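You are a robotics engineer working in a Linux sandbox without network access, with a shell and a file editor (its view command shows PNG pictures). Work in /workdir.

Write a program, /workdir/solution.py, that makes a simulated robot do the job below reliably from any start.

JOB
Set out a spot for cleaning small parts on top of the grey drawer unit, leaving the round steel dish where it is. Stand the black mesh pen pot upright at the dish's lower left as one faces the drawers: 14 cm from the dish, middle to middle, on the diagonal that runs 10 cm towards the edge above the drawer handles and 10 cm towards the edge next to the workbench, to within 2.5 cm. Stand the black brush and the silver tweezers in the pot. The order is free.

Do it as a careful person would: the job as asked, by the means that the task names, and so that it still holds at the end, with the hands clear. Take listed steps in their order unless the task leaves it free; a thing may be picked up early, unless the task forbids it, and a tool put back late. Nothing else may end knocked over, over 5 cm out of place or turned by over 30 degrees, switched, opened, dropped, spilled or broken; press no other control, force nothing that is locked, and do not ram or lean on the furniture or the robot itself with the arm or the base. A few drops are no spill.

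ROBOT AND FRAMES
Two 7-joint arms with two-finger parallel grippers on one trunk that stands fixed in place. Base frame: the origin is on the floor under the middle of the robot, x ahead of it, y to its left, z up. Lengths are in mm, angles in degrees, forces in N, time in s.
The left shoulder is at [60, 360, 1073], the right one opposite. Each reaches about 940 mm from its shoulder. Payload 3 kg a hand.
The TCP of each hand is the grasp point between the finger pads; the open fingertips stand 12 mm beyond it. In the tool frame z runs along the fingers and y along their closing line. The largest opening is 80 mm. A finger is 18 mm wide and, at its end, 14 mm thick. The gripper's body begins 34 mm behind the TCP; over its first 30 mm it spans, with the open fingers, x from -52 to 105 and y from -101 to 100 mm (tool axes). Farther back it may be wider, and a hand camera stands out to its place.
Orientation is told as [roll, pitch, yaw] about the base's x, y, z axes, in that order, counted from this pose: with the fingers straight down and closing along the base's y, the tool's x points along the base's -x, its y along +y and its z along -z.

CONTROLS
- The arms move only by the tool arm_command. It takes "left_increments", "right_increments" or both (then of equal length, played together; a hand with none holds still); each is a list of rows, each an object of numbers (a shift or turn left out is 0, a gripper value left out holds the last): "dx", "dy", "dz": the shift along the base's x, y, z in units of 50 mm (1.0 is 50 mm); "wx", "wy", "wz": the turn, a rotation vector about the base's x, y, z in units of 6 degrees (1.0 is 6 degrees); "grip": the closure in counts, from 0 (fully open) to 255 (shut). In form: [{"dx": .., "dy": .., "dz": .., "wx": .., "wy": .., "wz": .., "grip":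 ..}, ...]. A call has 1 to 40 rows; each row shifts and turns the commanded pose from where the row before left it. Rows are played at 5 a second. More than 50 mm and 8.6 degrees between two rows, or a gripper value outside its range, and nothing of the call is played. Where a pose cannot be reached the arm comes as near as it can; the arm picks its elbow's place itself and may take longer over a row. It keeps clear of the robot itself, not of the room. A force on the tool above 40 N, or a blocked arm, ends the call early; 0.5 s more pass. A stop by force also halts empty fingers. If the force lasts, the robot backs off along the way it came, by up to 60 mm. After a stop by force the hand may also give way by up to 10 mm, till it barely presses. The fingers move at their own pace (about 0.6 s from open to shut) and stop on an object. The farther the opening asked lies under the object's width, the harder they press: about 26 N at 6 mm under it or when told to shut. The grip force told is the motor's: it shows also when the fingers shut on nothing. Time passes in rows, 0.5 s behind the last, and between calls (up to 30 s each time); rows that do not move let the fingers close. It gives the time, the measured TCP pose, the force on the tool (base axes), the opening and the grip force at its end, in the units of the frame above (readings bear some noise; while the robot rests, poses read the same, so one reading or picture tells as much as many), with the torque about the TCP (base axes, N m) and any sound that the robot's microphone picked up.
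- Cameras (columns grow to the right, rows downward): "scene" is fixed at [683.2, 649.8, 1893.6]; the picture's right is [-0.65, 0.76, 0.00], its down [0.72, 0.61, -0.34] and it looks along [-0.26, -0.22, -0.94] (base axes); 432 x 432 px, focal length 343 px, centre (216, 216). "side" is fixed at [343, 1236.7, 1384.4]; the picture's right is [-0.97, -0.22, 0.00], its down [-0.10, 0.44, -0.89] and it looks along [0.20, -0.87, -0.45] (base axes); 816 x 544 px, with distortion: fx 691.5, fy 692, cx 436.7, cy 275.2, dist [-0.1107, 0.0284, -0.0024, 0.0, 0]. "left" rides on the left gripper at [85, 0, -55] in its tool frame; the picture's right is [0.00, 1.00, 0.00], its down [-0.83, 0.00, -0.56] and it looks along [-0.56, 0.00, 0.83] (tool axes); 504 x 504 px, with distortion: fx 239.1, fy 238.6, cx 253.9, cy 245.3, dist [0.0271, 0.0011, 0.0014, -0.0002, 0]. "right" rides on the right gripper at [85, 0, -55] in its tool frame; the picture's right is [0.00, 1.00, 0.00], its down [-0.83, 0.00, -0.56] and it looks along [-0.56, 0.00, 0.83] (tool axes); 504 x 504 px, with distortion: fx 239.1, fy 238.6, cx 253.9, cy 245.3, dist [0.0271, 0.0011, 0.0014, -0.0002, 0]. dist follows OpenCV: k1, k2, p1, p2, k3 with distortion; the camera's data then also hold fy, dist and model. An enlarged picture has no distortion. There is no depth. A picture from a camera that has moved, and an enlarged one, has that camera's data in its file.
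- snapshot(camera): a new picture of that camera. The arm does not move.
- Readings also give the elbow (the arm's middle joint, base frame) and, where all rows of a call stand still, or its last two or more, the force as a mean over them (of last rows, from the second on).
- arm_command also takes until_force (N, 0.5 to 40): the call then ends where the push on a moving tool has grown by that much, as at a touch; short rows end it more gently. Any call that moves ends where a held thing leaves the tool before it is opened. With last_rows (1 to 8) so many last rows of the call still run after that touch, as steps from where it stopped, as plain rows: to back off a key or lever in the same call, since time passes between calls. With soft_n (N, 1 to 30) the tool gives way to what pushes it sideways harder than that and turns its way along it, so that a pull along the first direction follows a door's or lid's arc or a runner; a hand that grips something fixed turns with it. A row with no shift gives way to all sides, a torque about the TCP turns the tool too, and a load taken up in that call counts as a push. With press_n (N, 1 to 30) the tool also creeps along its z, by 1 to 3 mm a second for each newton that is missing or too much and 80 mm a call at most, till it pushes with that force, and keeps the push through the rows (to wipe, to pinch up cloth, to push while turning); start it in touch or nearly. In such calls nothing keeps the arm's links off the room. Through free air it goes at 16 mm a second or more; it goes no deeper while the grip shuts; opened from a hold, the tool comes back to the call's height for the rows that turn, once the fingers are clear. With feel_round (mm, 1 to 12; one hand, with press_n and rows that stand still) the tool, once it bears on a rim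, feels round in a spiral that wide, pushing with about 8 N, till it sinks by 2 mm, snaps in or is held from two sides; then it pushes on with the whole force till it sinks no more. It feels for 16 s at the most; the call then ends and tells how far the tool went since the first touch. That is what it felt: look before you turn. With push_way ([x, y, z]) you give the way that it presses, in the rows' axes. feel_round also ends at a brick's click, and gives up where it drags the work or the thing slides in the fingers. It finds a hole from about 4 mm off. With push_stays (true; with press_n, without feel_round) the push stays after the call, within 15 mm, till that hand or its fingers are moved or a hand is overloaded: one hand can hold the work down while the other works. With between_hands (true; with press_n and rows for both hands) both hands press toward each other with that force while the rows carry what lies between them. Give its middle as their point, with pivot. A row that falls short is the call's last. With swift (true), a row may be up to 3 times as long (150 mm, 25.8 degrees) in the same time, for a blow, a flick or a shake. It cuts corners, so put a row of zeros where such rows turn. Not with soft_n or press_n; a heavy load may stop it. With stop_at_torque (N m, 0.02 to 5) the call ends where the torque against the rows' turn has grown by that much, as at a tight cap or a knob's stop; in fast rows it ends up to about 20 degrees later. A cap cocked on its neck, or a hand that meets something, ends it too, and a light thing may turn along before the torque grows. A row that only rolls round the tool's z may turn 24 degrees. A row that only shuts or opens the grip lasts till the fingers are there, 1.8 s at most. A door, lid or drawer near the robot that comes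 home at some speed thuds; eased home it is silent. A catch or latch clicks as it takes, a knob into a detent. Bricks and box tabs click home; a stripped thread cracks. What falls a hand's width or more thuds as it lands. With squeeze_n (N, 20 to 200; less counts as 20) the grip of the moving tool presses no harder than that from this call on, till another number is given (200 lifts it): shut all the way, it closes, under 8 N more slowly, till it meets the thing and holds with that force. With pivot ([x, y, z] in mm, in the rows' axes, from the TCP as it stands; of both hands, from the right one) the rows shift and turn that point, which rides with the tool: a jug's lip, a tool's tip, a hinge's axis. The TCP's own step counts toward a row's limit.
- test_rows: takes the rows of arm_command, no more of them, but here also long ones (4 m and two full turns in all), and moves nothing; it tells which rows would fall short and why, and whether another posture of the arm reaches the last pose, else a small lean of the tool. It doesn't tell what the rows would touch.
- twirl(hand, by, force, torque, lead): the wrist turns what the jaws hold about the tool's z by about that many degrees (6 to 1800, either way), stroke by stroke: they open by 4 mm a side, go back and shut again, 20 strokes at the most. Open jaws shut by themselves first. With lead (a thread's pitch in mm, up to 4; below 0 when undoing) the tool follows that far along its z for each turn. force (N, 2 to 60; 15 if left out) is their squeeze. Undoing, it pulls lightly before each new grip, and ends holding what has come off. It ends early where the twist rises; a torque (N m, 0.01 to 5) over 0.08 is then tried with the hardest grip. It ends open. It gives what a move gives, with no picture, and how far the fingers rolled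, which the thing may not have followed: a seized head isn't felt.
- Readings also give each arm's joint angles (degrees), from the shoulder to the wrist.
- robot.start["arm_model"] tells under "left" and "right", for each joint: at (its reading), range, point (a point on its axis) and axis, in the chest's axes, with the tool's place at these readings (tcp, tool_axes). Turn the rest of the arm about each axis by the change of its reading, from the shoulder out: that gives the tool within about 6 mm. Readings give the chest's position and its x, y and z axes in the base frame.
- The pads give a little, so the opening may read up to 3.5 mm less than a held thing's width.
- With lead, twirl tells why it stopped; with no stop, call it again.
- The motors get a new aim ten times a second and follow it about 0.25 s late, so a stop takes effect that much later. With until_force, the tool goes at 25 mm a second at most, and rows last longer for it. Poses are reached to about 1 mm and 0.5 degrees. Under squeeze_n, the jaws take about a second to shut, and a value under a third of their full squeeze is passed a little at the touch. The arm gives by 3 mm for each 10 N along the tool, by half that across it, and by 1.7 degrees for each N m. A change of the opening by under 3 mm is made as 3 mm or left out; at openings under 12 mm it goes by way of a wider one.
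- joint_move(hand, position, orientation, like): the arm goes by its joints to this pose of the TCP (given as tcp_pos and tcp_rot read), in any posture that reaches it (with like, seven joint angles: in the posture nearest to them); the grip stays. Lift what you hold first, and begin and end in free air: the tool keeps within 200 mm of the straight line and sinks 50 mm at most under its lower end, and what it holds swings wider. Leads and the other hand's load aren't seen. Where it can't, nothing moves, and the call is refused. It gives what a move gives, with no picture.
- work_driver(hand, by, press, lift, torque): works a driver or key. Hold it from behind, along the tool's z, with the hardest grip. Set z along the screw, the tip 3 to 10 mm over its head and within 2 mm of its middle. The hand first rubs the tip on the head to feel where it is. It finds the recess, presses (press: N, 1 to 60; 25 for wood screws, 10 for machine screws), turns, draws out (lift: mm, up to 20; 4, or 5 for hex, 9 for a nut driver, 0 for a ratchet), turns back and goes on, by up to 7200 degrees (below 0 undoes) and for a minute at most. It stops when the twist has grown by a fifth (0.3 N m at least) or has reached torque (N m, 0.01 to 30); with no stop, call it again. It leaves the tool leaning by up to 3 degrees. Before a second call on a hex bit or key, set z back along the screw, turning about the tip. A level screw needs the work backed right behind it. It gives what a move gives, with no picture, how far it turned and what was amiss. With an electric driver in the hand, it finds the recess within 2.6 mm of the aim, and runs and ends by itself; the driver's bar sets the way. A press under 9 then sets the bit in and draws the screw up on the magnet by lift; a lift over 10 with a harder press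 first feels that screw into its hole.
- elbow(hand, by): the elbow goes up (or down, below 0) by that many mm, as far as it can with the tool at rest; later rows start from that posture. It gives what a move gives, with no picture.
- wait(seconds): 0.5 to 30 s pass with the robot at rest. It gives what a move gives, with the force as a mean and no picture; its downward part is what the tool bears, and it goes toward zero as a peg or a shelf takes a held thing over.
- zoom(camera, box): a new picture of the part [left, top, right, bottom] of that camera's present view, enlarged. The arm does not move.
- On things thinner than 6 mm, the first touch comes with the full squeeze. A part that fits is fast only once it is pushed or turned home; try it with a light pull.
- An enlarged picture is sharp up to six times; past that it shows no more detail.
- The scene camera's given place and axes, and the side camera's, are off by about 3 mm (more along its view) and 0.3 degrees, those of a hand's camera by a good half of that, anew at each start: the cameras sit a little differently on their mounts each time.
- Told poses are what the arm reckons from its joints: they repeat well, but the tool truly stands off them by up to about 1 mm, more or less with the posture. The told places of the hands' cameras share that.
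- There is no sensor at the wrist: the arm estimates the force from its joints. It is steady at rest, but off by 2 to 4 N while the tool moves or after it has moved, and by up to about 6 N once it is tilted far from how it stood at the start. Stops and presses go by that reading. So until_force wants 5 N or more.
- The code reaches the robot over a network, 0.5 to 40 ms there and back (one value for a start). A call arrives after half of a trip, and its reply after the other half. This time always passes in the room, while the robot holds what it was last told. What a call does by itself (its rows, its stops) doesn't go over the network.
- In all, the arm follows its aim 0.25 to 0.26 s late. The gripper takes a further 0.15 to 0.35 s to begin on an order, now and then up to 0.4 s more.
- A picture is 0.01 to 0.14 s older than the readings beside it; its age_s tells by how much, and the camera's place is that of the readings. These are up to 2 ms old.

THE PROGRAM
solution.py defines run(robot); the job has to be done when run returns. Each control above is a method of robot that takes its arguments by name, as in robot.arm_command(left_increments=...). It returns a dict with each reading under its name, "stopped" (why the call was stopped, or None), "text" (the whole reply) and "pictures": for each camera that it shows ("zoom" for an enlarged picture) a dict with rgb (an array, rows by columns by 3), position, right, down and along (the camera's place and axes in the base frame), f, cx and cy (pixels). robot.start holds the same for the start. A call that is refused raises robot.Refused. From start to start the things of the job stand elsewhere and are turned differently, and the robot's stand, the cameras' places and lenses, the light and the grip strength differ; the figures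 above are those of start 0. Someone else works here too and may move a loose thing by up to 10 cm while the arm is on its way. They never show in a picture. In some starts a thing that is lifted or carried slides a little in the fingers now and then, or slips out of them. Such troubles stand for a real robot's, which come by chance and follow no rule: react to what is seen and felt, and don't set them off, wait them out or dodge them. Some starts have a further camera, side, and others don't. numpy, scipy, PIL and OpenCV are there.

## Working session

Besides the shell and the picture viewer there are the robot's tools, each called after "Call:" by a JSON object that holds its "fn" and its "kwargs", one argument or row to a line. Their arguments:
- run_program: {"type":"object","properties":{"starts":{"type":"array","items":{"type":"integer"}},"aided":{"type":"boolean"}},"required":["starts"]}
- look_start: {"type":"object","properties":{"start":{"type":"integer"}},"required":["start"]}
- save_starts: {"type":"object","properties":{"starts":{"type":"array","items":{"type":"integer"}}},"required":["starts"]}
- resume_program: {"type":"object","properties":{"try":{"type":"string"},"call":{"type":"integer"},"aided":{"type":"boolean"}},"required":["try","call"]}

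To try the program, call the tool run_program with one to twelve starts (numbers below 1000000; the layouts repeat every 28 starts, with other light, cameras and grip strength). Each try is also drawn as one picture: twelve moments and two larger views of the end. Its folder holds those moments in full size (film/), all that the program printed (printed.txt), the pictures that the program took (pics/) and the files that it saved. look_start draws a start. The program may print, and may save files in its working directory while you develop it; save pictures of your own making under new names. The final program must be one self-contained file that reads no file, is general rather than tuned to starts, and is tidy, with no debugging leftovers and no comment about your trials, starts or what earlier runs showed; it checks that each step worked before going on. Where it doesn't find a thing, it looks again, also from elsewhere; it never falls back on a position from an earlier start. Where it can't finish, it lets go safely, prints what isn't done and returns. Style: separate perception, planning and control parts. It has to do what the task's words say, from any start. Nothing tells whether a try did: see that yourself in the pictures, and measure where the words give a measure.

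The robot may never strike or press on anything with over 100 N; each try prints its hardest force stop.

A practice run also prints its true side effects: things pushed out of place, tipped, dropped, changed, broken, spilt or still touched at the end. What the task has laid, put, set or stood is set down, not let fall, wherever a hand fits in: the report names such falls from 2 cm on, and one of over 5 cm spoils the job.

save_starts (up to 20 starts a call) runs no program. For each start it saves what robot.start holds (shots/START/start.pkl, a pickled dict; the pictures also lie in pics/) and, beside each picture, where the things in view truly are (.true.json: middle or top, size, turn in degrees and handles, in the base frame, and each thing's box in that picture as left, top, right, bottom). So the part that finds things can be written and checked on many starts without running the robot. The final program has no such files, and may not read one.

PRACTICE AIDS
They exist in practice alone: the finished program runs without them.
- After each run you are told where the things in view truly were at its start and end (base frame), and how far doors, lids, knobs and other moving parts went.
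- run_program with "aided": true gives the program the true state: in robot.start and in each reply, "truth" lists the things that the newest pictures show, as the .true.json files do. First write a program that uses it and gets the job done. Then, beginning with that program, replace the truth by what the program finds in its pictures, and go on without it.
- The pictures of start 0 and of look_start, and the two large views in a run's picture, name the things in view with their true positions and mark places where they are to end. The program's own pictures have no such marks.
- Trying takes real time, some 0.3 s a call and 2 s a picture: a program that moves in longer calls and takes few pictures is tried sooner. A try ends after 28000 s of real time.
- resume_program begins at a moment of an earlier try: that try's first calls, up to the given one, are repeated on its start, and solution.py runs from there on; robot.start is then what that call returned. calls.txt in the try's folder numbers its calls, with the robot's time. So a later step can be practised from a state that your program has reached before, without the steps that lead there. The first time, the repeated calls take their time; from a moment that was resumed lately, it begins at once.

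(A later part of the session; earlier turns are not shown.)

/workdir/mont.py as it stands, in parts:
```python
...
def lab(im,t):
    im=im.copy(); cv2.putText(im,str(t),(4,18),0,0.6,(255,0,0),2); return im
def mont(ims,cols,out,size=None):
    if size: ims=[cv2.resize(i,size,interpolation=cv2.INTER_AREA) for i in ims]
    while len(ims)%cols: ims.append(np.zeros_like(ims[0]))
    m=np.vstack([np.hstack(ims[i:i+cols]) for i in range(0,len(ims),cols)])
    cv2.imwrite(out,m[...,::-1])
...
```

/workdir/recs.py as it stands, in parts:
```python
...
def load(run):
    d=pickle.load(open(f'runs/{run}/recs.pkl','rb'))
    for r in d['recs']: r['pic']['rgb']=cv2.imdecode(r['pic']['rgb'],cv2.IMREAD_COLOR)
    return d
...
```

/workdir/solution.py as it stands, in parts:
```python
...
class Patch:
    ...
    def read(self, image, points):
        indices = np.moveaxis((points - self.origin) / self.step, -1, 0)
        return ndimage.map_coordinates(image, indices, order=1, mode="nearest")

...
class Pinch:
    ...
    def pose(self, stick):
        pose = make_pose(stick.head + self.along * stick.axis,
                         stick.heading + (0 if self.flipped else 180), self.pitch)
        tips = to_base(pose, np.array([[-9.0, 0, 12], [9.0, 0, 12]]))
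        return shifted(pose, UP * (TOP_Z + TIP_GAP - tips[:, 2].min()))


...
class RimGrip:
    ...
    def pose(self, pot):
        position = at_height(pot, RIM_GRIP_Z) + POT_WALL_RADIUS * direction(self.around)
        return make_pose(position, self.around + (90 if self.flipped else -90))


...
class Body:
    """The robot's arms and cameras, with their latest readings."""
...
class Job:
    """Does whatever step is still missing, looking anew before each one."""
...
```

```bash
cd /workdir && ls; ls runs | head -40; d=$(ls -d runs/* | tail -1); ls $d $d/pics | head -40; cat recs.py; cat data.py; df -h /workdir | tail -1
```

```text
cache.pkl
cache.py
data.py
ev.py
fake.py
log.txt
mm.py
mont.py
old
pics
recs.py
runs
shots
solution.py
src
start0
summ.py
t1.py
t10.py
t11.py
t12.py
t13.py
t2.py
t3.py
t4.py
t5.py
t6.py
t7.py
t8.py
t9.py
view
002_start0
003_start1
003_start3
003_start8
004_start0
004_start1
004_start10
004_start11
004_start12
004_start13
004_start2
004_start4
004_start5
004_start6
004_start7
004_start9
runs/004_start9:
calls.txt
film
film.png
log.txt
pics
printed.txt
recs.pkl
solution.py

runs/004_start9/pics:
000_left.json
000_left.png
000_right.json
000_right.png
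000_scene.json
000_scene.png
000_side.json
000_side.png
005_scene.json
005_scene.png
006_zoom.json
006_zoom.png
007_zoom.json
007_zoom.png
008_zoom.json
008_zoom.png
009_zoom.json
009_zoom.png
012_right.json
012_right.png
014_right.json
014_right.png
022_right.json
022_right.png
026_right.json
026_right.png
030_scene.json
030_scene.png
031_zoom.json
import pickle,cv2,numpy as np,sys
def load(run):
    d=pickle.load(open(f'runs/{run}/recs.pkl','rb'))
    for r in d['recs']: r['pic']['rgb']=cv2.imdecode(r['pic']['rgb'],cv2.IMREAD_COLOR)
    return d
if __name__=='__main__':
    from mont import mont,lab
    d=load(sys.argv[1]); idx=[i for i,r in enumerate(d['recs']) if r['cam']!='scene' or (r['zoom'] and i>6)]
    mont([lab(cv2.resize(d['recs'][i]['pic']['rgb'],(320,320),interpolation=cv2.INTER_AREA),i) for i in idx][:24],6,'view/a.png')
import pickle,json,glob,numpy as np,recs,functools
def project(p,X):
    d=X-p['position'];w=d@p['along'];w=np.where(w>1,w,np.nan)
    x=d@p['right']/w;y=d@p['down']/w
    if 'dist' in p:
        k1,k2,p1,p2,k3=p['dist'];r=x*x+y*y;g=1+r*(k1+r*(k2+r*k3))
        x,y=x*g+2*p1*x*y+p2*(r+2*x*x),y*g+p1*(r+2*y*y)+2*p2*x*y
    return p['cx']+p['f']*x,p['cy']+p.get('fy',p['f'])*y
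def shot(n):
    s=pickle.load(open(f'shots/{n}/start.pkl','rb'));th={}
    for f in glob.glob(f'shots/{n}/pics/*.true.json'):
        for t in json.load(open(f))['things']: th[t['name']]=t
    return s,th
RUNS=['003_start1','003_start3','003_start8']+[f'004_start{n}' for n in (0,1,2,4,5,6,7,9,10,11,12,13)]
/dev/vda        252G  2.0G   80G   3% /
```

```bash
cd /workdir && cat > src/dev.py <<'EOF'


_LOG=open('log.txt','w')
_print=print
def print(*a):
    _print(*a,file=_LOG,flush=True)
    if str(a[0])[:1] not in ' ': _print(*a)
import pickle as _pk, time as _tm, traceback as _tb
_RECS=[]
def _rec(body,cam,zoom,pic):
    _RECS.append(dict(cam=cam,zoom=zoom,pic=pic,reading={k:v for k,v in body.reading.items() if k not in('pictures','text','truth','arm_model')}))
    print(f'  pic#{len(_RECS)-1} {cam}{" zoom" if zoom else ""}')
    return pic
_sn,_zo=Body.snapshot,Body.zoom
Body.snapshot=lambda s,c:_rec(s,c,False,_sn(s,c))
Body.zoom=lambda s,c,b:_rec(s,c,True,_zo(s,c,b))
def _fmt(p):
    if p is None: return 'None'
    if isinstance(p,Stick): return f'c={np.round(p.centre,1).tolist()} h={p.heading:.1f}'
    if isinstance(p,Top): return f'c={np.round(p.centre,1).tolist()} h={p.heading:.1f}'
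    return str(np.round(p,1).tolist())
def _wrap(name,label):
    f=globals()[name]
    def g(*a,**k):
        r=f(*a,**k); print(f'   {label(*a,**k)} {_fmt(r.place)} s={r.score:.2f}'); return r
    globals()[name]=g
_wrap('find_stick',lambda v,k,t,n,r:f'{k.name} near {np.round(n).tolist()} r{r:.0f}:')
_wrap('find_round',lambda v,c,t,n,r,*x,**y:f'{c.__name__[:-9]} near {np.round(n).tolist()} r{r:.0f}:')
_wrap('find_top',lambda v:'top:')
_ca=changed_area
def changed_area(a,b):
    r=_ca(a,b); print('   mouth change',r); return r
_play=Body.play
def _p(self,side,rows,**o):
    s=_play(self,side,rows,**o); r=self.reading
    print(f" t={r['time']:.1f} {side[0]} n={len(rows)} {'UF' if o else ''} pose={np.round(self.pose(side),1).tolist()} q={np.round(r[side+'_joint angles']).astype(int).tolist()} F={r[side+'_ft_force']} open={r[side+'_opening']}", ('STOP '+s.split(';')[0].replace('the force on the tool changed by as much as was asked','TOUCH')) if s else '', [l for l in r['text'].split('\n') if 'sound' in l or 'short' in l] or '')
    return s
Body.play=_p
_us=Job.usable
def _u(self,plans,limit=np.inf):
    p=_us(self,plans,limit); print(' plans',len(plans),[(q.side[0],round(float(q.cost),2)) for q in plans[:4]],'->',None if p is None else ([i for i,q in enumerate(plans) if q is p],p.choice),'cpu',round(_tm.process_time(),1)); return p
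Job.usable=_u
def _step(name):
    f=getattr(Job,name)
    def g(self,*a):
        print(' STEP',name,[getattr(x,'name',None) or (np.round(x).tolist() if isinstance(x,np.ndarray) else '') for x in a]); return f(self,*a)
    setattr(Job,name,g)
for _n in ('move_pot','stand_in_pot','lay_handier','survey'): _step(_n)
_run=run
def run(robot):
    try: _run(robot)
    except Exception:
        print('CRASH',_tb.format_exc()[-900:])
    finally:
        for r in _RECS:
            r['pic']=dict(r['pic']); r['pic']['rgb']=cv2.imencode('.png',r['pic']['rgb'])[1]
        _pk.dump(dict(start={k:v for k,v in robot.start.items() if k!='pictures'},recs=_RECS),open('recs.pkl','wb'))
EOF
cat > build.sh <<'EOF'
#!/bin/bash
cd /workdir
python - "$1" <<'PY'
import sys
parts=[open(f'src/{n}.py').read().rstrip('\n')+'\n' for n in ('0_head','1_see','2_plan','3_control')]
s='\n\n'.join(parts)
if sys.argv[1]=='dev': s+=open('src/dev.py').read()
open('solution.py','w').write(s)
open('sol.py','w').write('\n\n'.join(parts))
PY
EOF
chmod +x build.sh; ./build.sh dev; python -c "import sol"; tail -5 solution.py
```

```text
        print('CRASH',_tb.format_exc()[-900:])
    finally:
        for r in _RECS:
            r['pic']=dict(r['pic']); r['pic']['rgb']=cv2.imencode('.png',r['pic']['rgb'])[1]
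        _pk.dump(dict(start={k:v for k,v in robot.start.items() if k!='pictures'},recs=_RECS),open('recs.pkl','wb'))
```

Call:
{"fn": "run_program", "kwargs": {
  "starts": [0]
}}

```text
start 0: the program ran to its end; ended at 158 s after 124 calls; force stops 0; side effects: none; picture: runs/005_start0/film.png
truly, at the start (base frame, mm): pen pot middle [346.0, 257.0, 849.0], turned 73.0 degrees; top of the drawer unit top [540.0, 440.0, 800.0], turned 180.0 degrees; antistatic brush middle [625.0, 664.0, 809.0], turned -28.0 degrees; tweezers middle [375.0, 520.0, 803.0], turned 117.0 degrees; steel parts dish middle [525.0, 277.0, 815.0], turned 180.0 degrees
truly, at the end (base frame, mm): pen pot middle [417.0, 373.0, 849.0], turned 71.0 degrees; top of the drawer unit top [540.0, 440.0, 800.0], turned 180.0 degrees; antistatic brush middle [419.0, 372.0, 861.0], turned -155.0 degrees; tweezers middle [426.0, 376.0, 859.0], turned 81.0 degrees; steel parts dish middle [525.0, 277.0, 815.0], turned 180.0 degrees
truly, parts that move: top drawer slides from 0 (shut) to 475 (open) mm: 0 at the start, 0 to 0 on the way, 0 at the end; second drawer slides from 0 (shut) to 475 (open) mm: 0 at the start, 0 to 0 on the way, 0 at the end; third drawer slides from 0 (shut) to 475 (open) mm: 0 at the start, 0 to 0 on the way, 0 at the end
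Setback: the brush met something in the pot
```

```bash
cd /workdir && cut -c1-230 runs/005_start0/log.txt
```

```text
   top: c=[538.0, 438.0] h=180.0 s=0.84
 plans 4 [('r', 0.23), ('r', 0.27), ('r', 0.71), ('r', 0.76)] -> ([0], None) cpu 1.7
 t=4.5 r n=13  pose=[329.4, -379.9, 1179.9, 0.0, 0.1, -0.1] q=[23, -57, -18, 146, -15, 89, 14] F=[1.0, -0.1, 0.6] open=80.0  
  pic#0 scene
  pic#1 left
  pic#2 right
   top: c=[538.0, 438.0] h=180.0 s=0.84
 STEP survey []
  pic#3 scene zoom
   dish near [538.0, 438.0] r400: [516.5, 274.0] s=0.62
  pic#4 scene zoom
   dish near [516.0, 274.0] r30: [517.0, 274.5] s=0.69
   pot near [538.0, 438.0] r400: [337.5, 255.0] s=0.78
  pic#5 scene zoom
   pot near [337.0, 255.0] r30: [337.5, 255.0] s=0.72
  pic#6 scene zoom
   brush near [338.0, 438.0] r135: c=[369.1, 521.0] h=-61.6 s=0.47
  pic#7 scene zoom
   brush near [338.0, 613.0] r135: c=[369.9, 519.6] h=118.5 s=0.46
  pic#8 scene zoom
   brush near [338.0, 263.0] r135: c=[295.5, 269.2] h=44.7 s=0.18
  pic#9 scene zoom
   brush near [538.0, 438.0] r135: c=[370.7, 518.9] h=-64.7 s=0.34
  pic#10 scene zoom
   brush near [538.0, 613.0] r135: c=[618.3, 663.5] h=151.8 s=0.83
  pic#11 scene zoom
   brush near [618.0, 663.0] r30: c=[618.2, 663.6] h=151.9 s=0.78
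   tweezers near [338.0, 438.0] r135: c=[365.0, 523.2] h=116.9 s=0.76
  pic#12 scene zoom
   tweezers near [365.0, 523.0] r30: c=[365.0, 523.4] h=116.9 s=0.81
 STEP move_pot [[417.0, 374.0]]
 plans 4 [('l', 0.88), ('l', 0.9), ('r', 0.91), ('r', 0.89)] -> ([0], RimGrip(around=np.float64(340.0), flipped=True, opening=30.0)) cpu 9.5
 t=15.3 l n=11  pose=[373.3, 241.7, 960.4, 70.2, -0.1, -0.1] q=[-12, -34, 37, 164, 27, 47, 71] F=[-0.1, 0.6, -0.4] open=29.6  
  pic#13 left
   pot near [337.0, 255.0] r25: [346.8, 255.1] s=0.90
 t=16.3 l n=2  pose=[382.8, 242.1, 920.2, 69.7, 0.0, -0.1] q=[-15, -24, 41, 164, 26, 37, 71] F=[-0.3, 0.9, 0.2] open=29.6  
  pic#14 left
   pot near [347.0, 255.0] r25: [347.3, 255.1] s=0.92
 t=20.4 l n=18 UF pose=[382.8, 242.1, 883.9, 70.0, 0.1, 0.2] q=[-18, -16, 44, 165, 24, 29, 73] F=[0.5, -0.3, 0.9] open=29.6  
  pic#15 left
   pot near [347.0, 255.0] r25: [346.9, 254.3] s=0.91
 t=21.6 l n=1  pose=[382.8, 242.3, 883.9, 70.0, 0.2, 0.2] q=[-18, -16, 44, 165, 24, 29, 73] F=[0.2, 0.2, 1.0] open=4.9  
  pic#16 scene zoom
   dish near [526.0, 275.0] r110: [526.3, 274.6] s=0.71
 plans 6 [('l', 0.52), ('l', 0.64), ('l', 0.64), ('l', 0.76)] -> ([0], None) cpu 9.7
 t=22.7 l n=2  pose=[382.4, 242.2, 896.4, 70.1, 0.1, 0.2] q=[-16, -19, 42, 165, 25, 32, 72] F=[0.7, 0.8, -1.6] open=4.9  
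 t=24.4 l n=6  pose=[461.7, 362.0, 896.1, 70.1, -0.1, -0.2] q=[-33, -7, 34, 156, 7, 30, 65] F=[-0.3, 0.3, 0.4] open=4.9  
 t=25.5 l n=8 UF pose=[462.0, 361.9, 896.0, 70.2, -0.2, -0.2] q=[-33, -7, 34, 156, 7, 30, 65] F=[0.1, 0.9, 0.1] open=4.9 STOP stopped in row 3 (left hand): TOUCH 
 t=26.6 l n=1  pose=[461.9, 361.9, 896.0, 70.1, -0.2, -0.2] q=[-33, -7, 34, 156, 8, 30, 65] F=[0.0, 0.6, 0.1] open=23.9  
 t=27.8 l n=3  pose=[461.0, 361.1, 965.8, 70.2, -0.3, -0.2] q=[-30, -19, 31, 153, 14, 43, 60] F=[-0.1, 0.7, -0.2] open=23.9  
 STEP survey []
 plans 8 [('l', 0.19), ('l', 0.25), ('l', 0.68), ('l', 0.73)] -> ([0], None) cpu 9.7
 t=30.5 l n=11  pose=[329.6, 380.3, 1180.4, -0.1, -0.2, 0.1] q=[-11, -54, 4, 147, 4, 87, -8] F=[-0.3, 0.9, -0.4] open=23.9  
  pic#17 scene zoom
   dish near [526.0, 275.0] r30: [526.3, 274.6] s=0.73
  pic#18 scene zoom
   pot near [426.0, 375.0] r30: [427.8, 372.6] s=0.87
   mouth change 3220
  pic#19 scene zoom
   brush near [628.0, 664.0] r30: c=[627.7, 663.6] h=152.1 s=0.78
  pic#20 scene zoom
   tweezers near [374.0, 523.0] r30: c=[374.3, 523.5] h=116.9 s=0.81
 plans 0 [] -> None cpu 10.4
 plans 1 [('l', 1.54)] -> ([0], Pinch(along=16.0, pitch=25.0, flipped=False, opening=36.0)) cpu 11.2
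 STEP stand_in_pot ['brush', '']
 t=35.7 l n=15  pose=[670.1, 642.4, 890.4, -27.8, 0.2, 24.9] q=[-16, 44, -6, 80, -15, 74, -42] F=[-1.1, 0.3, -0.1] open=35.9  
  pic#21 left
   brush near [628.0, 664.0] r25: c=[626.5, 662.1] h=151.6 s=0.80
 t=37.0 l n=3  pose=[667.7, 639.4, 838.4, -28.6, 0.2, 25.1] q=[-16, 48, -6, 81, -15, 69, -41] F=[-2.2, -0.4, 0.4] open=35.9  
  pic#22 left
   brush near [627.0, 662.0] r25: c=[628.9, 660.9] h=152.1 s=0.77
 t=40.1 l n=12 UF pose=[669.9, 638.7, 814.9, -28.0, 0.1, 25.1] q=[-16, 50, -6, 79, -15, 68, -40] F=[-0.8, -0.9, 1.6] open=35.9  
  pic#23 left
   brush near [629.0, 661.0] r25: c=[626.2, 662.6] h=151.9 s=0.80
 t=41.4 l n=1  pose=[669.8, 638.7, 814.9, -28.0, 0.1, 25.1] q=[-16, 50, -6, 79, -15, 68, -40] F=[-1.0, -0.6, 0.9] open=12.2  
 plans 96 [('l', 1.78), ('l', 1.78), ('l', 1.8), ('l', 1.82)] -> ([0], None) cpu 12.3
 t=43.2 l n=3  pose=[669.8, 639.2, 839.3, -28.0, 0.1, 25.1] q=[-16, 48, -6, 80, -15, 70, -41] F=[-0.1, 0.5, 0.1] open=12.2  
 t=49.0 l n=26  pose=[384.6, 348.4, 1049.5, -149.9, -0.4, -47.1] q=[-21, -9, 12, 133, 17, 101, -163] F=[-1.0, 0.2, 1.1] open=12.2  
 t=50.1 l n=3  pose=[392.9, 353.0, 1020.4, -150.0, 0.1, -46.9] q=[-21, -5, 12, 133, 16, 97, -164] F=[-1.4, 0.5, 0.9] open=12.2  
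  pic#24 left
   pot near [428.0, 373.0] r10: [424.8, 372.4] s=0.93
 t=50.8 l n=1  pose=[390.9, 352.6, 1018.2, -150.4, 0.1, -46.8] q=[-21, -6, 12, 134, 16, 96, -164] F=[0.0, 0.2, 4.5] open=12.2  
 t=51.8 l n=22 UF pose=[391.1, 352.6, 1018.2, -150.4, 0.1, -46.8] q=[-21, -6, 12, 134, 16, 96, -164] F=[-1.4, -0.6, 2.2] open=12.2 STOP stopped in row 2 (left hand): TOUCH 
 t=52.9 l n=53 UF pose=[391.4, 352.7, 1018.2, -150.4, 0.1, -46.8] q=[-21, -6, 12, 134, 16, 96, -164] F=[-0.3, 0.2, 2.7] open=12.2 STOP stopped in row 3 (left hand): TOUCH 
Setback: the brush met something in the pot
 t=60.0 l n=33  pose=[669.9, 637.9, 823.7, -27.9, 0.4, 25.4] q=[-14, 50, -8, 80, -14, 69, -40] F=[-0.5, -0.7, 1.5] open=12.2  
 t=60.7 l n=1 UF pose=[669.7, 639.2, 824.9, -28.1, 0.0, 24.8] q=[-15, 49, -7, 80, -14, 68, -41] F=[-0.9, -0.5, 0.8] open=12.2  
 t=61.6 l n=1  pose=[669.5, 638.8, 824.9, -28.2, 0.0, 24.8] q=[-14, 49, -7, 80, -14, 68, -41] F=[-1.6, -0.6, 0.1] open=24.2  
 t=62.5 l n=2  pose=[669.9, 638.4, 875.1, -28.2, 0.0, 24.7] q=[-14, 45, -7, 80, -14, 72, -42] F=[-2.6, 0.4, 0.8] open=24.2  
 STEP survey []
 plans 4 [('l', 0.62), ('l', 0.67), ('l', 1.1), ('l', 1.15)] -> ([0], None) cpu 12.4
 t=66.3 l n=16  pose=[330.1, 380.6, 1180.3, -0.0, 0.1, 0.2] q=[-9, -54, 3, 147, 3, 87, -8] F=[0.9, 0.5, 0.1] open=24.2  
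  pic#25 scene zoom
   dish near [526.0, 275.0] r30: [526.3, 274.6] s=0.73
  pic#26 scene zoom
   pot near [425.0, 372.0] r30: [427.8, 372.4] s=0.90
   mouth change 0
  pic#27 scene zoom
   brush near [626.0, 663.0] r30: c=[623.5, 664.6] h=152.4 s=0.77
  pic#28 scene zoom
   tweezers near [374.0, 523.0] r30: c=[374.3, 523.5] h=116.9 s=0.81
 plans 0 [] -> None cpu 13.1
 plans 2 [('l', 1.29), ('l', 2.7)] -> ([0], Pinch(along=16.0, pitch=25.0, flipped=False, opening=36.0)) cpu 14.3
 STEP stand_in_pot ['brush', '']
 t=71.8 l n=15  pose=[665.1, 643.7, 890.2, -27.5, -0.2, 25.1] q=[-15, 43, -7, 80, -14, 74, -42] F=[-1.6, -0.9, 1.2] open=36.2  
  pic#29 left
   brush near [624.0, 665.0] r25: c=[622.8, 662.9] h=152.2 s=0.78
 t=73.1 l n=3  pose=[664.8, 641.0, 838.4, -27.9, 0.3, 24.9] q=[-15, 47, -7, 82, -14, 69, -41] F=[-0.1, 0.0, 0.4] open=36.2  
  pic#30 left
   brush near [623.0, 663.0] r25: c=[624.8, 662.1] h=152.0 s=0.77
 t=76.2 l n=12 UF pose=[665.0, 639.6, 815.0, -28.0, -0.2, 25.1] q=[-15, 50, -7, 81, -14, 68, -41] F=[-1.5, 0.1, 0.7] open=36.2  
  pic#31 left
   brush near [625.0, 662.0] r25: c=[627.0, 660.9] h=152.0 s=0.79
 t=77.5 l n=1  pose=[665.0, 639.6, 815.0, -28.0, -0.2, 25.1] q=[-15, 50, -7, 81, -14, 68, -41] F=[-1.5, 0.1, 0.6] open=12.2  
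 plans 98 [('l', 1.68), ('l', 1.68), ('l', 1.7), ('l', 1.72)] -> ([0], None) cpu 15.5
 t=79.4 l n=3  pose=[665.1, 639.8, 839.6, -28.0, -0.3, 25.1] q=[-15, 47, -7, 81, -14, 70, -41] F=[-1.8, -0.5, -0.6] open=12.2  
 t=85.1 l n=26  pose=[384.0, 348.9, 1050.1, -149.8, -0.1, -47.0] q=[-19, -9, 10, 133, 17, 101, -163] F=[-0.2, 0.1, 0.2] open=12.2  
 t=86.2 l n=3  pose=[393.4, 353.7, 1019.1, -149.8, -0.1, -47.1] q=[-19, -5, 10, 133, 16, 97, -164] F=[-0.5, -0.3, 1.8] open=12.2  
  pic#32 left
   pot near [428.0, 372.0] r10: [426.5, 373.4] s=0.94
 t=87.0 l n=1  pose=[392.5, 354.3, 1016.9, -150.3, -0.1, -47.0] q=[-19, -5, 10, 133, 16, 96, -164] F=[-0.4, -0.4, 1.6] open=12.2  
 t=91.7 l n=21 UF pose=[418.8, 371.1, 918.8, -150.3, 0.1, -46.9] q=[-19, 9, 9, 132, 14, 84, -167] F=[-2.1, 0.7, 5.0] open=12.2  
 t=92.6 l n=1  pose=[418.7, 371.1, 918.8, -150.3, 0.0, -46.4] q=[-19, 9, 9, 133, 13, 83, -166] F=[-1.0, 0.5, 3.0] open=23.2  
 t=93.7 l n=3  pose=[450.3, 389.8, 973.6, -150.3, 0.1, -46.5] q=[-20, 8, 9, 124, 12, 93, -166] F=[-0.9, 0.8, 0.4] open=23.2  
 STEP survey []
 plans 8 [('l', 0.38), ('l', 0.56), ('l', 0.87), ('l', 1.03)] -> ([0], None) cpu 15.6
 t=98.9 l n=23  pose=[331.1, 379.0, 1179.3, 0.1, 0.1, -0.2] q=[-54, -66, 30, 145, 27, 96, -37] F=[0.1, 0.7, -0.9] open=23.2  
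  pic#33 scene zoom
   dish near [526.0, 275.0] r30: [526.3, 274.6] s=0.73
  pic#34 scene zoom
   pot near [426.0, 373.0] r30: [428.1, 373.0] s=0.88
   mouth change 830
  pic#35 scene zoom
   tweezers near [374.0, 524.0] r30: c=[374.3, 523.5] h=116.9 s=0.81
 plans 0 [] -> None cpu 16.1
 plans 2 [('l', 0.56), ('l', 0.57)] -> ([0], Pinch(along=np.float64(60.0), pitch=15.0, flipped=True, opening=36.0)) cpu 18.0
 STEP lay_handier ['tweezers', '']
 t=105.5 l n=18  pose=[374.5, 523.2, 890.1, 117.0, 0.3, 15.2] q=[-106, -44, 79, 157, 70, 65, 34] F=[0.9, 1.8, 1.5] open=36.2  
  pic#36 left
   tweezers near [374.0, 523.0] r25: c=[376.3, 520.5] h=116.7 s=0.79
 t=107.2 l n=3  pose=[376.3, 520.3, 836.5, 116.4, -0.3, 15.1] q=[-116, -41, 94, 156, 79, 58, 28] F=[0.7, 1.2, 0.1] open=36.2  
  pic#37 left
   tweezers near [376.0, 520.0] r25: c=[376.4, 519.9] h=116.7 s=0.87
 t=110.3 l n=11 UF pose=[376.5, 520.5, 815.0, 116.8, -0.1, 14.7] q=[-121, -42, 101, 155, 83, 56, 26] F=[1.0, 0.7, -0.1] open=36.2  
  pic#38 left
   tweezers near [376.0, 520.0] r25: c=[376.5, 519.8] h=116.6 s=0.88
 t=112.1 l n=1  pose=[376.5, 520.4, 815.0, 116.9, -0.2, 14.7] q=[-121, -42, 101, 155, 83, 56, 26] F=[1.3, 0.7, -0.2] open=8.2  
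 plans 112 [('l', 0.3), ('l', 0.47), ('l', 0.51), ('l', 0.55)] -> ([0], None) cpu 20.2
 t=114.0 l n=3  pose=[375.8, 520.2, 839.2, 116.8, -0.1, 14.7] q=[-115, -41, 93, 156, 78, 57, 30] F=[0.6, 1.1, -0.3] open=8.2  
 t=117.0 l n=12  pose=[388.5, 588.5, 827.2, 150.0, 0.2, 14.9] q=[-130, -44, 101, 151, 87, 55, 51] F=[0.5, 0.0, 0.2] open=8.0  
 t=118.9 l n=7 UF pose=[387.5, 588.6, 815.6, 150.5, 0.0, 14.4] q=[-132, -46, 104, 150, 90, 54, 50] F=[0.6, 0.6, 0.1] open=8.0  
 t=119.8 l n=1  pose=[387.5, 588.7, 815.6, 150.5, 0.0, 14.4] q=[-132, -46, 104, 150, 90, 54, 50] F=[0.6, 0.4, 0.3] open=24.0  
 t=120.9 l n=3  pose=[387.2, 588.4, 875.5, 150.5, 0.0, 14.4] q=[-120, -43, 88, 153, 79, 57, 57] F=[0.6, 1.4, -0.4] open=24.0  
 STEP survey []
 plans 8 [('l', 0.31), ('l', 0.52), ('l', 0.79), ('l', 0.99)] -> ([0], None) cpu 20.2
 t=126.5 l n=25  pose=[330.6, 381.3, 1180.5, -0.4, 0.1, 0.2] q=[-52, -64, 28, 145, 25, 96, -36] F=[0.4, 0.6, -1.4] open=24.0  
  pic#39 scene zoom
   dish near [526.0, 275.0] r30: [526.3, 274.6] s=0.73
  pic#40 scene zoom
   pot near [428.0, 373.0] r30: [428.1, 373.0] s=0.89
   mouth change 0
  pic#41 scene zoom
   tweezers near [388.0, 588.0] r30: c=[386.1, 590.3] h=150.4 s=0.88
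 plans 2 [('l', 0.35), ('l', 0.59)] -> ([0], Pinch(along=17.0, pitch=35.0, flipped=False, opening=36.0)) cpu 22.0
 STEP stand_in_pot ['tweezers', '']
 t=131.2 l n=12  pose=[423.2, 569.2, 890.7, -29.4, -0.1, 35.2] q=[-74, 16, 55, 135, -41, 69, -21] F=[-1.8, -1.2, 0.9] open=36.0  
  pic#42 left
   tweezers near [386.0, 590.0] r25: c=[388.6, 587.6] h=150.3 s=0.93
 t=132.9 l n=3  pose=[426.0, 565.4, 837.6, -29.9, 0.2, 35.0] q=[-69, 25, 49, 134, -49, 67, -14] F=[-1.7, -1.8, 0.3] open=36.0  
  pic#43 left
   tweezers near [389.0, 588.0] r25: c=[388.3, 587.8] h=150.2 s=0.87
 t=136.1 l n=11 UF pose=[426.2, 566.7, 816.2, -29.8, -0.2, 34.8] q=[-67, 28, 46, 133, -51, 66, -12] F=[-1.9, -0.5, 0.6] open=36.0  
  pic#44 left
   tweezers near [388.0, 588.0] r25: c=[388.5, 588.0] h=150.3 s=0.85
 t=137.7 l n=1  pose=[426.2, 566.8, 816.3, -29.8, -0.2, 34.8] q=[-67, 28, 46, 133, -51, 66, -12] F=[-2.0, -0.6, 0.7] open=2.5  
 plans 81 [('l', 4.12), ('l', 4.15), ('l', 4.2), ('l', 4.24)] -> ([0], None) cpu 24.3
 t=139.6 l n=3  pose=[426.0, 567.0, 840.5, -29.8, -0.2, 34.8] q=[-70, 25, 49, 134, -48, 68, -14] F=[-1.4, 0.0, -0.9] open=2.5  
 t=144.2 l n=20  pose=[417.0, 327.7, 1043.8, -104.8, 0.1, -37.2] q=[-31, -23, 19, 147, 40, 80, -136] F=[1.1, 1.0, 0.7] open=2.5  
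 t=145.3 l n=3  pose=[419.5, 337.3, 1014.1, -104.7, 0.1, -37.2] q=[-32, -20, 19, 148, 39, 76, -138] F=[1.9, 0.1, 1.5] open=2.5  
  pic#45 left
   pot near [428.0, 373.0] r10: [427.6, 376.0] s=0.89
 t=146.0 l n=1  pose=[418.5, 340.6, 1012.6, -105.2, 0.2, -37.1] q=[-32, -19, 18, 148, 39, 76, -139] F=[1.4, -0.3, 1.6] open=2.5  
 t=150.9 l n=22 UF pose=[427.9, 371.9, 912.7, -105.2, -0.3, -37.0] q=[-32, -3, 18, 149, 37, 61, -146] F=[2.8, 1.3, 5.4] open=2.4  
 t=152.5 l n=1  pose=[428.0, 372.1, 912.6, -105.2, -0.3, -36.9] q=[-32, -3, 18, 149, 37, 61, -146] F=[1.1, 1.8, 2.0] open=20.4  
 t=153.6 l n=3  pose=[435.7, 400.8, 970.7, -105.3, -0.6, -37.2] q=[-34, -8, 14, 144, 33, 72, -144] F=[2.3, -0.1, 0.7] open=20.4  
 STEP survey []
 plans 8 [('l', 0.31), ('l', 0.46), ('l', 0.77), ('l', 0.93)] -> ([0], None) cpu 24.3
 t=157.6 l n=17  pose=[330.6, 379.7, 1179.6, 0.1, 0.3, 0.0] q=[-56, -67, 31, 145, 28, 97, -39] F=[0.0, -0.4, -1.2] open=20.4  
  pic#46 scene zoom
   dish near [526.0, 275.0] r30: [526.3, 274.6] s=0.73
  pic#47 scene zoom
   pot near [428.0, 376.0] r30: [417.6, 371.0] s=0.92
   mouth change 525
```

View /workdir/runs/005_start0/film.png

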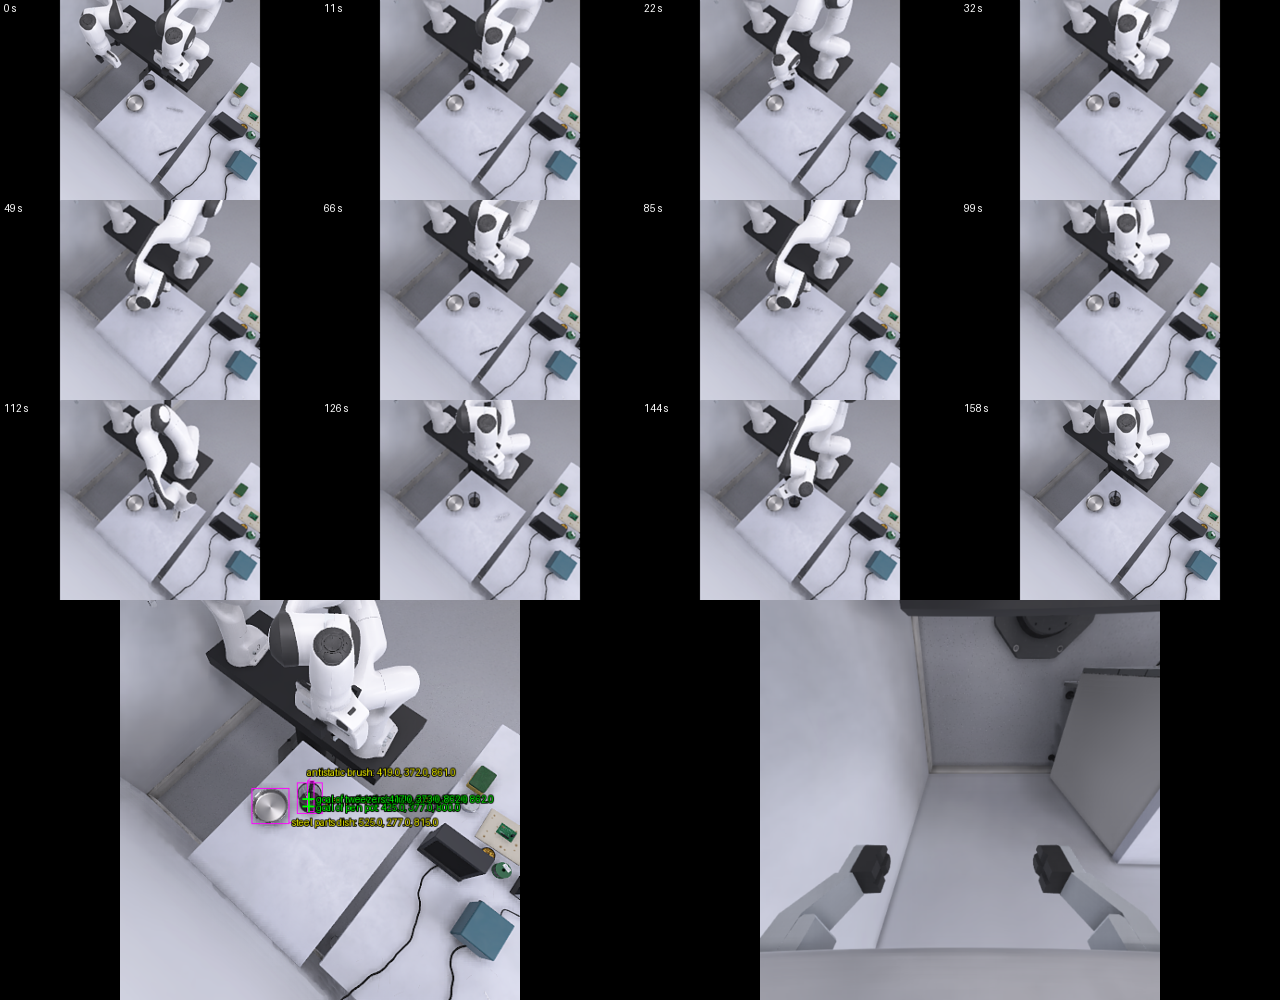

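```bash
cd /workdir && grep -n "until_force\|TOUCH_FORCE" old/src_v1/*.py | head; grep -h "UF" runs/004_*/log.txt | grep -c . ; grep -h "UF" runs/004_*/log.txt | grep TOUCH | cut -c1-200 | head -40; sed -n 1,40p runs/005_start0/calls.txt | cut -c1-200; ls runs/005_start0/film
```

```text
old/src_v1/3_control.py:7:TOUCH_FORCE = 7.0
old/src_v1/3_control.py:76:        self.play(side, self.rows(side, [target], pace), until_force=TOUCH_FORCE)
old/src_v1/3_control_dbg.py:7:TOUCH_FORCE = 7.0
old/src_v1/3_control_dbg.py:76:        self.play(side, self.rows(side, [target], pace), until_force=TOUCH_FORCE)
88
 t=18.2 l n=6 UF pose=[462.2, 363.6, 889.6, 69.7, 0.0, 0.0] q=[-32, -5, 33, 156, 6, 29, 65] F=[-0.1, 1.3, 1.9] open=5.0 STOP stopped in row 6 (left hand): TOUCH 
 t=30.0 l n=8 UF pose=[375.4, 520.3, 814.3, -62.9, -0.1, 14.9] q=[-8, 6, -19, 160, -43, 20, -49] F=[-0.4, 0.1, 1.1] open=36.0 STOP stopped in row 8 (left hand): TOUCH 
 t=49.4 l n=8 UF pose=[418.1, 572.0, 815.2, -45.0, -0.1, 34.6] q=[-13, 17, -9, 141, -42, 46, -30] F=[-2.3, -0.7, -0.2] open=35.9 STOP stopped in row 8 (left hand): TOUCH 
 t=81.7 l n=8 UF pose=[666.8, 641.6, 814.9, -28.1, 0.2, 25.1] q=[-5, 52, -20, 80, -3, 66, -47] F=[-1.5, -0.3, 0.7] open=36.5 STOP stopped in row 8 (left hand): TOUCH 
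 t=20.1 l n=6 UF pose=[702.9, 88.2, 898.6, -29.7, -0.2, -0.1] q=[15, 37, 10, 91, -7, 52, -3] F=[0.0, 0.1, 1.5] open=2.2 STOP stopped in row 4 (left hand): TOUCH 
 t=35.2 r n=8 UF pose=[470.3, -161.8, 815.1, 135.4, -0.1, 34.9] q=[28, 17, 4, 142, -74, 36, -37] F=[2.0, 0.5, 2.4] open=35.8 STOP stopped in row 8 (right hand): TOUCH 
 t=54.0 r n=9 UF pose=[474.1, -165.7, 815.3, 137.0, -0.3, 35.0] q=[26, 17, 4, 142, -76, 36, -37] F=[0.7, -0.9, 1.9] open=35.8 STOP stopped in row 9 (right hand): TOUCH 
 t=89.4 l n=8 UF pose=[833.9, 40.6, 814.3, 154.1, 0.1, 14.7] q=[16, 70, 12, 50, -13, 47, -179] F=[0.9, -0.9, 1.9] open=36.2 STOP stopped in row 8 (left hand): TOUCH 
 t=118.6 l n=9 UF pose=[570.1, -231.3, 815.4, -179.9, -0.1, 34.9] q=[52, 54, 0, 79, -52, 35, -88] F=[-0.7, 0.5, 2.3] open=35.8 STOP stopped in row 9 (left hand): TOUCH 
 t=18.9 r n=6 UF pose=[621.2, -78.9, 889.2, 30.4, 0.2, -0.1] q=[16, 27, 11, 110, -7, 44, 1] F=[-0.5, 0.4, 1.4] open=2.9 STOP stopped in row 6 (right hand): TOUCH 
 t=32.0 l n=8 UF pose=[461.6, 10.7, 814.8, -59.0, -0.2, 24.7] q=[28, 34, 16, 110, -17, 63, -5] F=[1.1, -0.1, 0.5] open=36.4 STOP stopped in row 8 (left hand): TOUCH 
 t=66.2 l n=26 UF pose=[676.2, 93.4, 819.5, 4.7, 0.1, -0.1] q=[-113, -59, 126, 95, 55, 57, -2] F=[1.4, -1.7, 3.7] open=35.8 STOP stopped in row 20 (left hand): TOUCH 
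 t=80.2 r n=9 UF pose=[600.8, 100.9, 815.3, -175.2, 0.0, 35.0] q=[37, 43, 3, 100, -72, 22, -80] F=[0.0, -0.5, 1.5] open=35.8 STOP stopped in row 9 (right hand): TOUCH 
 t=23.7 l n=6 UF pose=[770.3, 70.9, 889.1, 40.3, -0.3, -0.1] q=[25, 52, -4, 66, 4, 62, 61] F=[2.4, 2.4, 2.8] open=3.5 STOP stopped in row 6 (left hand): TOUCH 
 t=39.8 l n=9 UF pose=[334.1, -17.2, 815.3, -143.8, 0.1, 34.8] q=[58, 20, 4, 136, -55, 45, -35] F=[-2.0, -0.3, -0.1] open=36.8 STOP stopped in row 9 (left hand): TOUCH 
 t=74.4 l n=8 UF pose=[586.2, 34.5, 815.1, -160.1, -0.1, 34.9] q=[40, 32, -7, 117, -70, 26, -62] F=[0.5, 0.6, 1.1] open=36.8 STOP stopped in row 8 (left hand): TOUCH 
 t=37.0 l n=9 UF pose=[461.0, 71.3, 815.3, -114.3, 0.1, 35.2] q=[29, 26, 16, 126, -51, 56, -31] F=[-0.8, -1.0, 0.1] open=36.0 STOP stopped in row 9 (left hand): TOUCH 
 t=55.5 l n=21 UF pose=[728.6, 32.5, 914.4, -60.3, 0.1, -36.6] q=[2, 39, 27, 102, 25, 16, -64] F=[-0.6, 0.9, -0.1] open=2.9 STOP stopped in row 21 (left hand): TOUCH 
 t=71.4 l n=22 UF pose=[640.9, 213.3, 815.0, -49.9, 0.0, 29.8] q=[0, 46, 23, 90, -31, 77, -14] F=[-0.8, 2.3, 2.8] open=36.0 STOP stopped in row 22 (left hand): TOUCH 
 t=82.9 l n=9 UF pose=[664.7, 180.1, 815.0, -50.0, 0.0, 29.8] q=[3, 52, 24, 79, -32, 82, -14] F=[0.4, 1.4, 2.0] open=35.8 STOP stopped in row 9 (left hand): TOUCH 
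 t=105.7 l n=8 UF pose=[509.9, 88.6, 815.1, 90.2, 0.0, 35.1] q=[-21, 33, 49, 136, 48, 12, 64] F=[-1.1, -0.6, 1.2] open=36.3 STOP stopped in row 8 (left hand): TOUCH 
 t=33.4 r n=8 UF pose=[476.3, -218.0, 816.1, 104.1, 0.2, 35.0] q=[23, 18, 4, 139, -53, 47, -32] F=[-1.0, -2.4, 0.5] open=36.1 STOP stopped in row 8 (right hand): TOUCH 
 t=63.5 r n=8 UF pose=[776.2, -163.5, 815.7, 91.0, 0.0, 24.7] q=[11, 62, 17, 61, -40, 73, -54] F=[-0.6, -1.9, 1.1] open=36.1 STOP stopped in row 8 (right hand): TOUCH 
 t=33.0 l n=9 UF pose=[644.4, 40.4, 812.5, -9.9, 0.0, -0.1] q=[32, 40, -3, 100, 3, 40, 17] F=[0.3, 0.1, -0.1] open=36.4 STOP stopped in row 9 (left hand): TOUCH 
 t=64.2 r n=9 UF pose=[543.5, 49.8, 815.2, 179.7, 0.0, 35.0] q=[39, 34, 1, 115, -82, 22, -64] F=[1.4, 0.1, 1.4] open=35.9 STOP stopped in row 9 (right hand): TOUCH 
 t=97.0 l n=8 UF pose=[747.7, 3.1, 814.8, -138.8, -0.2, 15.2] q=[9, 64, 34, 65, -53, 61, -85] F=[-0.3, 1.0, 1.2] open=36.4 STOP stopped in row 8 (left hand): TOUCH 
 t=121.8 l n=8 UF pose=[555.2, 16.5, 815.6, -135.3, 0.2, 34.8] q=[2, 45, 45, 110, -79, 66, -42] F=[-1.2, -0.3, 1.3] open=35.6 STOP stopped in row 8 (left hand): TOUCH 
 t=35.1 l n=8 UF pose=[538.1, 45.7, 815.1, -116.8, 0.0, 35.4] q=[32, 34, 10, 112, -50, 57, -39] F=[1.5, 1.7, 1.3] open=35.8 STOP stopped in row 8 (left hand): TOUCH 
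 t=52.5 l n=21 UF pose=[654.5, -44.6, 911.8, -105.0, 0.4, -36.8] q=[5, 41, 29, 93, 26, 44, -97] F=[0.1, -0.7, 0.9] open=2.9 STOP stopped in row 21 (left hand): TOUCH 
 t=69.8 r n=21 UF pose=[623.4, 169.6, 814.7, 156.0, -0.1, 35.1] q=[41, 58, 12, 72, -57, 54, -73] F=[-2.5, -0.6, 0.5] open=36.2 STOP stopped in row 20 (right hand): TOUCH 
 t=38.4 r n=8 UF pose=[550.7, 151.0, 815.2, 170.0, 0.2, 34.8] q=[40, 45, 11, 96, -67, 40, -70] F=[0.2, -1.2, 0.5] open=35.7 STOP stopped in row 8 (right hand): TOUCH 
 t=56.7 r n=21 UF pose=[691.3, -41.9, 914.7, 119.8, 0.1, -37.4] q=[-2, 46, 28, 82, 18, 64, -110] F=[-1.4, -0.9, 2.4] open=2.7 STOP stopped in row 21 (right hand): TOUCH 
 t=73.4 r n=24 UF pose=[804.5, -254.8, 827.2, 75.6, -12.0, -15.2] q=[-16, 52, 27, 89, -19, 28, -63] F=[0.2, 1.0, 4.3] open=35.3 STOP stopped in row 16 (right hand): TOUCH 
 t=107.3 r n=9 UF pose=[629.0, -375.7, 815.3, -134.7, -0.1, 34.8] q=[-49, 37, 47, 130, 49, 3, 73] F=[0.5, -0.7, 3.2] open=35.9 STOP stopped in row 9 (right hand): TOUCH 
 t=58.9 l n=8 UF pose=[302.3, -100.5, 815.4, -160.0, -0.2, 34.7] q=[39, 29, 31, 127, -69, 54, -37] F=[-0.1, -0.5, 1.1] open=36.0 STOP stopped in row 8 (left hand): TOUCH 
 t=91.8 l n=8 UF pose=[654.1, 68.9, 814.2, -129.7, 0.1, 14.8] q=[-1, 46, 33, 100, -53, 49, -67] F=[0.6, 0.4, 0.5] open=35.5 STOP stopped in row 8 (left hand): TOUCH 
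 t=18.1 r n=5 UF pose=[636.1, -6.1, 901.0, 30.2, 0.2, -0.0] q=[22, 34, 11, 97, -8, 50, 6] F=[-0.3, 0.1, -0.8] open=2.3 STOP stopped in row 3 (right hand): TOUCH 
 t=30.4 r n=8 UF pose=[344.4, -41.2, 814.9, 59.9, 0.1, 35.0] q=[30, 26, 20, 125, -15, 66, 2] F=[0.4, -0.1, 1.7] open=36.3 STOP stopped in row 8 (right hand): TOUCH 
 t=57.5 r n=9 UF pose=[824.2, -195.2, 819.6, 95.7, -11.3, 15.1] q=[11, 57, 5, 70, -29, 48, -62] F=[-0.1, 0.5, -0.1] open=36.1 STOP stopped in row 9 (right hand): TOUCH 
 t=81.5 r n=9 UF pose=[830.1, -196.0, 817.9, -86.1, 11.8, -0.2] q=[12, 56, 1, 73, -4, 40, 101] F=[-0.6, -0.3, 0.3] open=36.1 STOP stopped in row 9 (right hand): TOUCH 
1 1.4 s test_rows
2 4.5 s arm_command
3 4.5 s snapshot
4 4.5 s snapshot
5 4.6 s snapshot
6 6.1 s zoom
7 6.6 s zoom
8 7.0 s zoom
9 7.0 s zoom
10 7.5 s zoom
11 7.8 s zoom
12 8.2 s zoom
13 8.6 s zoom
14 9.0 s zoom
15 10.6 s zoom
16 12.5 s test_rows
17 15.3 s arm_command
18 15.3 s snapshot
19 16.3 s arm_command
20 16.3 s snapshot
21 20.4 s arm_command
22 20.5 s snapshot
23 21.6 s arm_command
24 21.6 s zoom
25 21.8 s test_rows
26 22.7 s arm_command
27 24.4 s arm_command
28 25.5 s arm_command
29 26.6 s arm_command
30 27.8 s arm_command
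31 27.8 s test_rows
32 30.5 s arm_command
33 30.5 s zoom
34 30.6 s zoom
35 30.6 s zoom
36 30.8 s zoom
37 32.1 s test_rows
38 35.7 s arm_command
39 35.8 s snapshot
40 37.0 s arm_command
00_0s.png
01_11s.png
02_22s.png
03_32s.png
04_49s.png
05_66s.png
06_85s.png
07_99s.png
08_112s.png
09_126s.png
10_144s.png
11_158s.png
```

```bash
cd /workdir && cat mont.py && cat > sh.py <<'EOF'
import sys,cv2,numpy as np,recs
from mont import mont,lab
d=recs.load(sys.argv[1]); idx=[int(a) for a in sys.argv[2:]]
S=500 if len(idx)<=6 else 380
mont([lab(cv2.resize(d['recs'][i]['pic']['rgb'],(S,S),interpolation=cv2.INTER_AREA),i) for i in idx],min(len(idx),3 if len(idx)<=6 else 4),'view/a.png')
EOF
python sh.py 005_start0 24 32 34 45 40 47
```

```text
import pickle,sys,cv2,numpy as np
def lab(im,t):
    im=im.copy(); cv2.putText(im,str(t),(4,18),0,0.6,(255,0,0),2); return im
def mont(ims,cols,out,size=None):
    if size: ims=[cv2.resize(i,size,interpolation=cv2.INTER_AREA) for i in ims]
    while len(ims)%cols: ims.append(np.zeros_like(ims[0]))
    m=np.vstack([np.hstack(ims[i:i+cols]) for i in range(0,len(ims),cols)])
    cv2.imwrite(out,m[...,::-1])
if __name__=='__main__':
    S={s:pickle.load(open(f'shots/{s}/start.pkl','rb')) for s in range(20)}
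    mont([lab(S[s]['pictures']['scene']['rgb'],s) for s in range(0,12)],4,'view/scene_a.png',(432,432))
    mont([lab(S[s]['pictures']['scene']['rgb'],s) for s in range(12,20)],4,'view/scene_b.png',(432,432))
    mont([lab(S[s]['pictures']['side']['rgb'],s) for s in range(0,20)],4,'view/side.png',(480,320))
    mont([lab(S[s]['pictures'][c]['rgb'],f'{s}{c}') for s in range(1,7) for c in('right','left')],4,'view/hand_a.png',(504,504))
    for s in S: print(s,{c:(p['rgb'].shape,p['f'],np.round(p['position']).tolist()) for c,p in S[s]['pictures'].items() if c in('side','left')})
```

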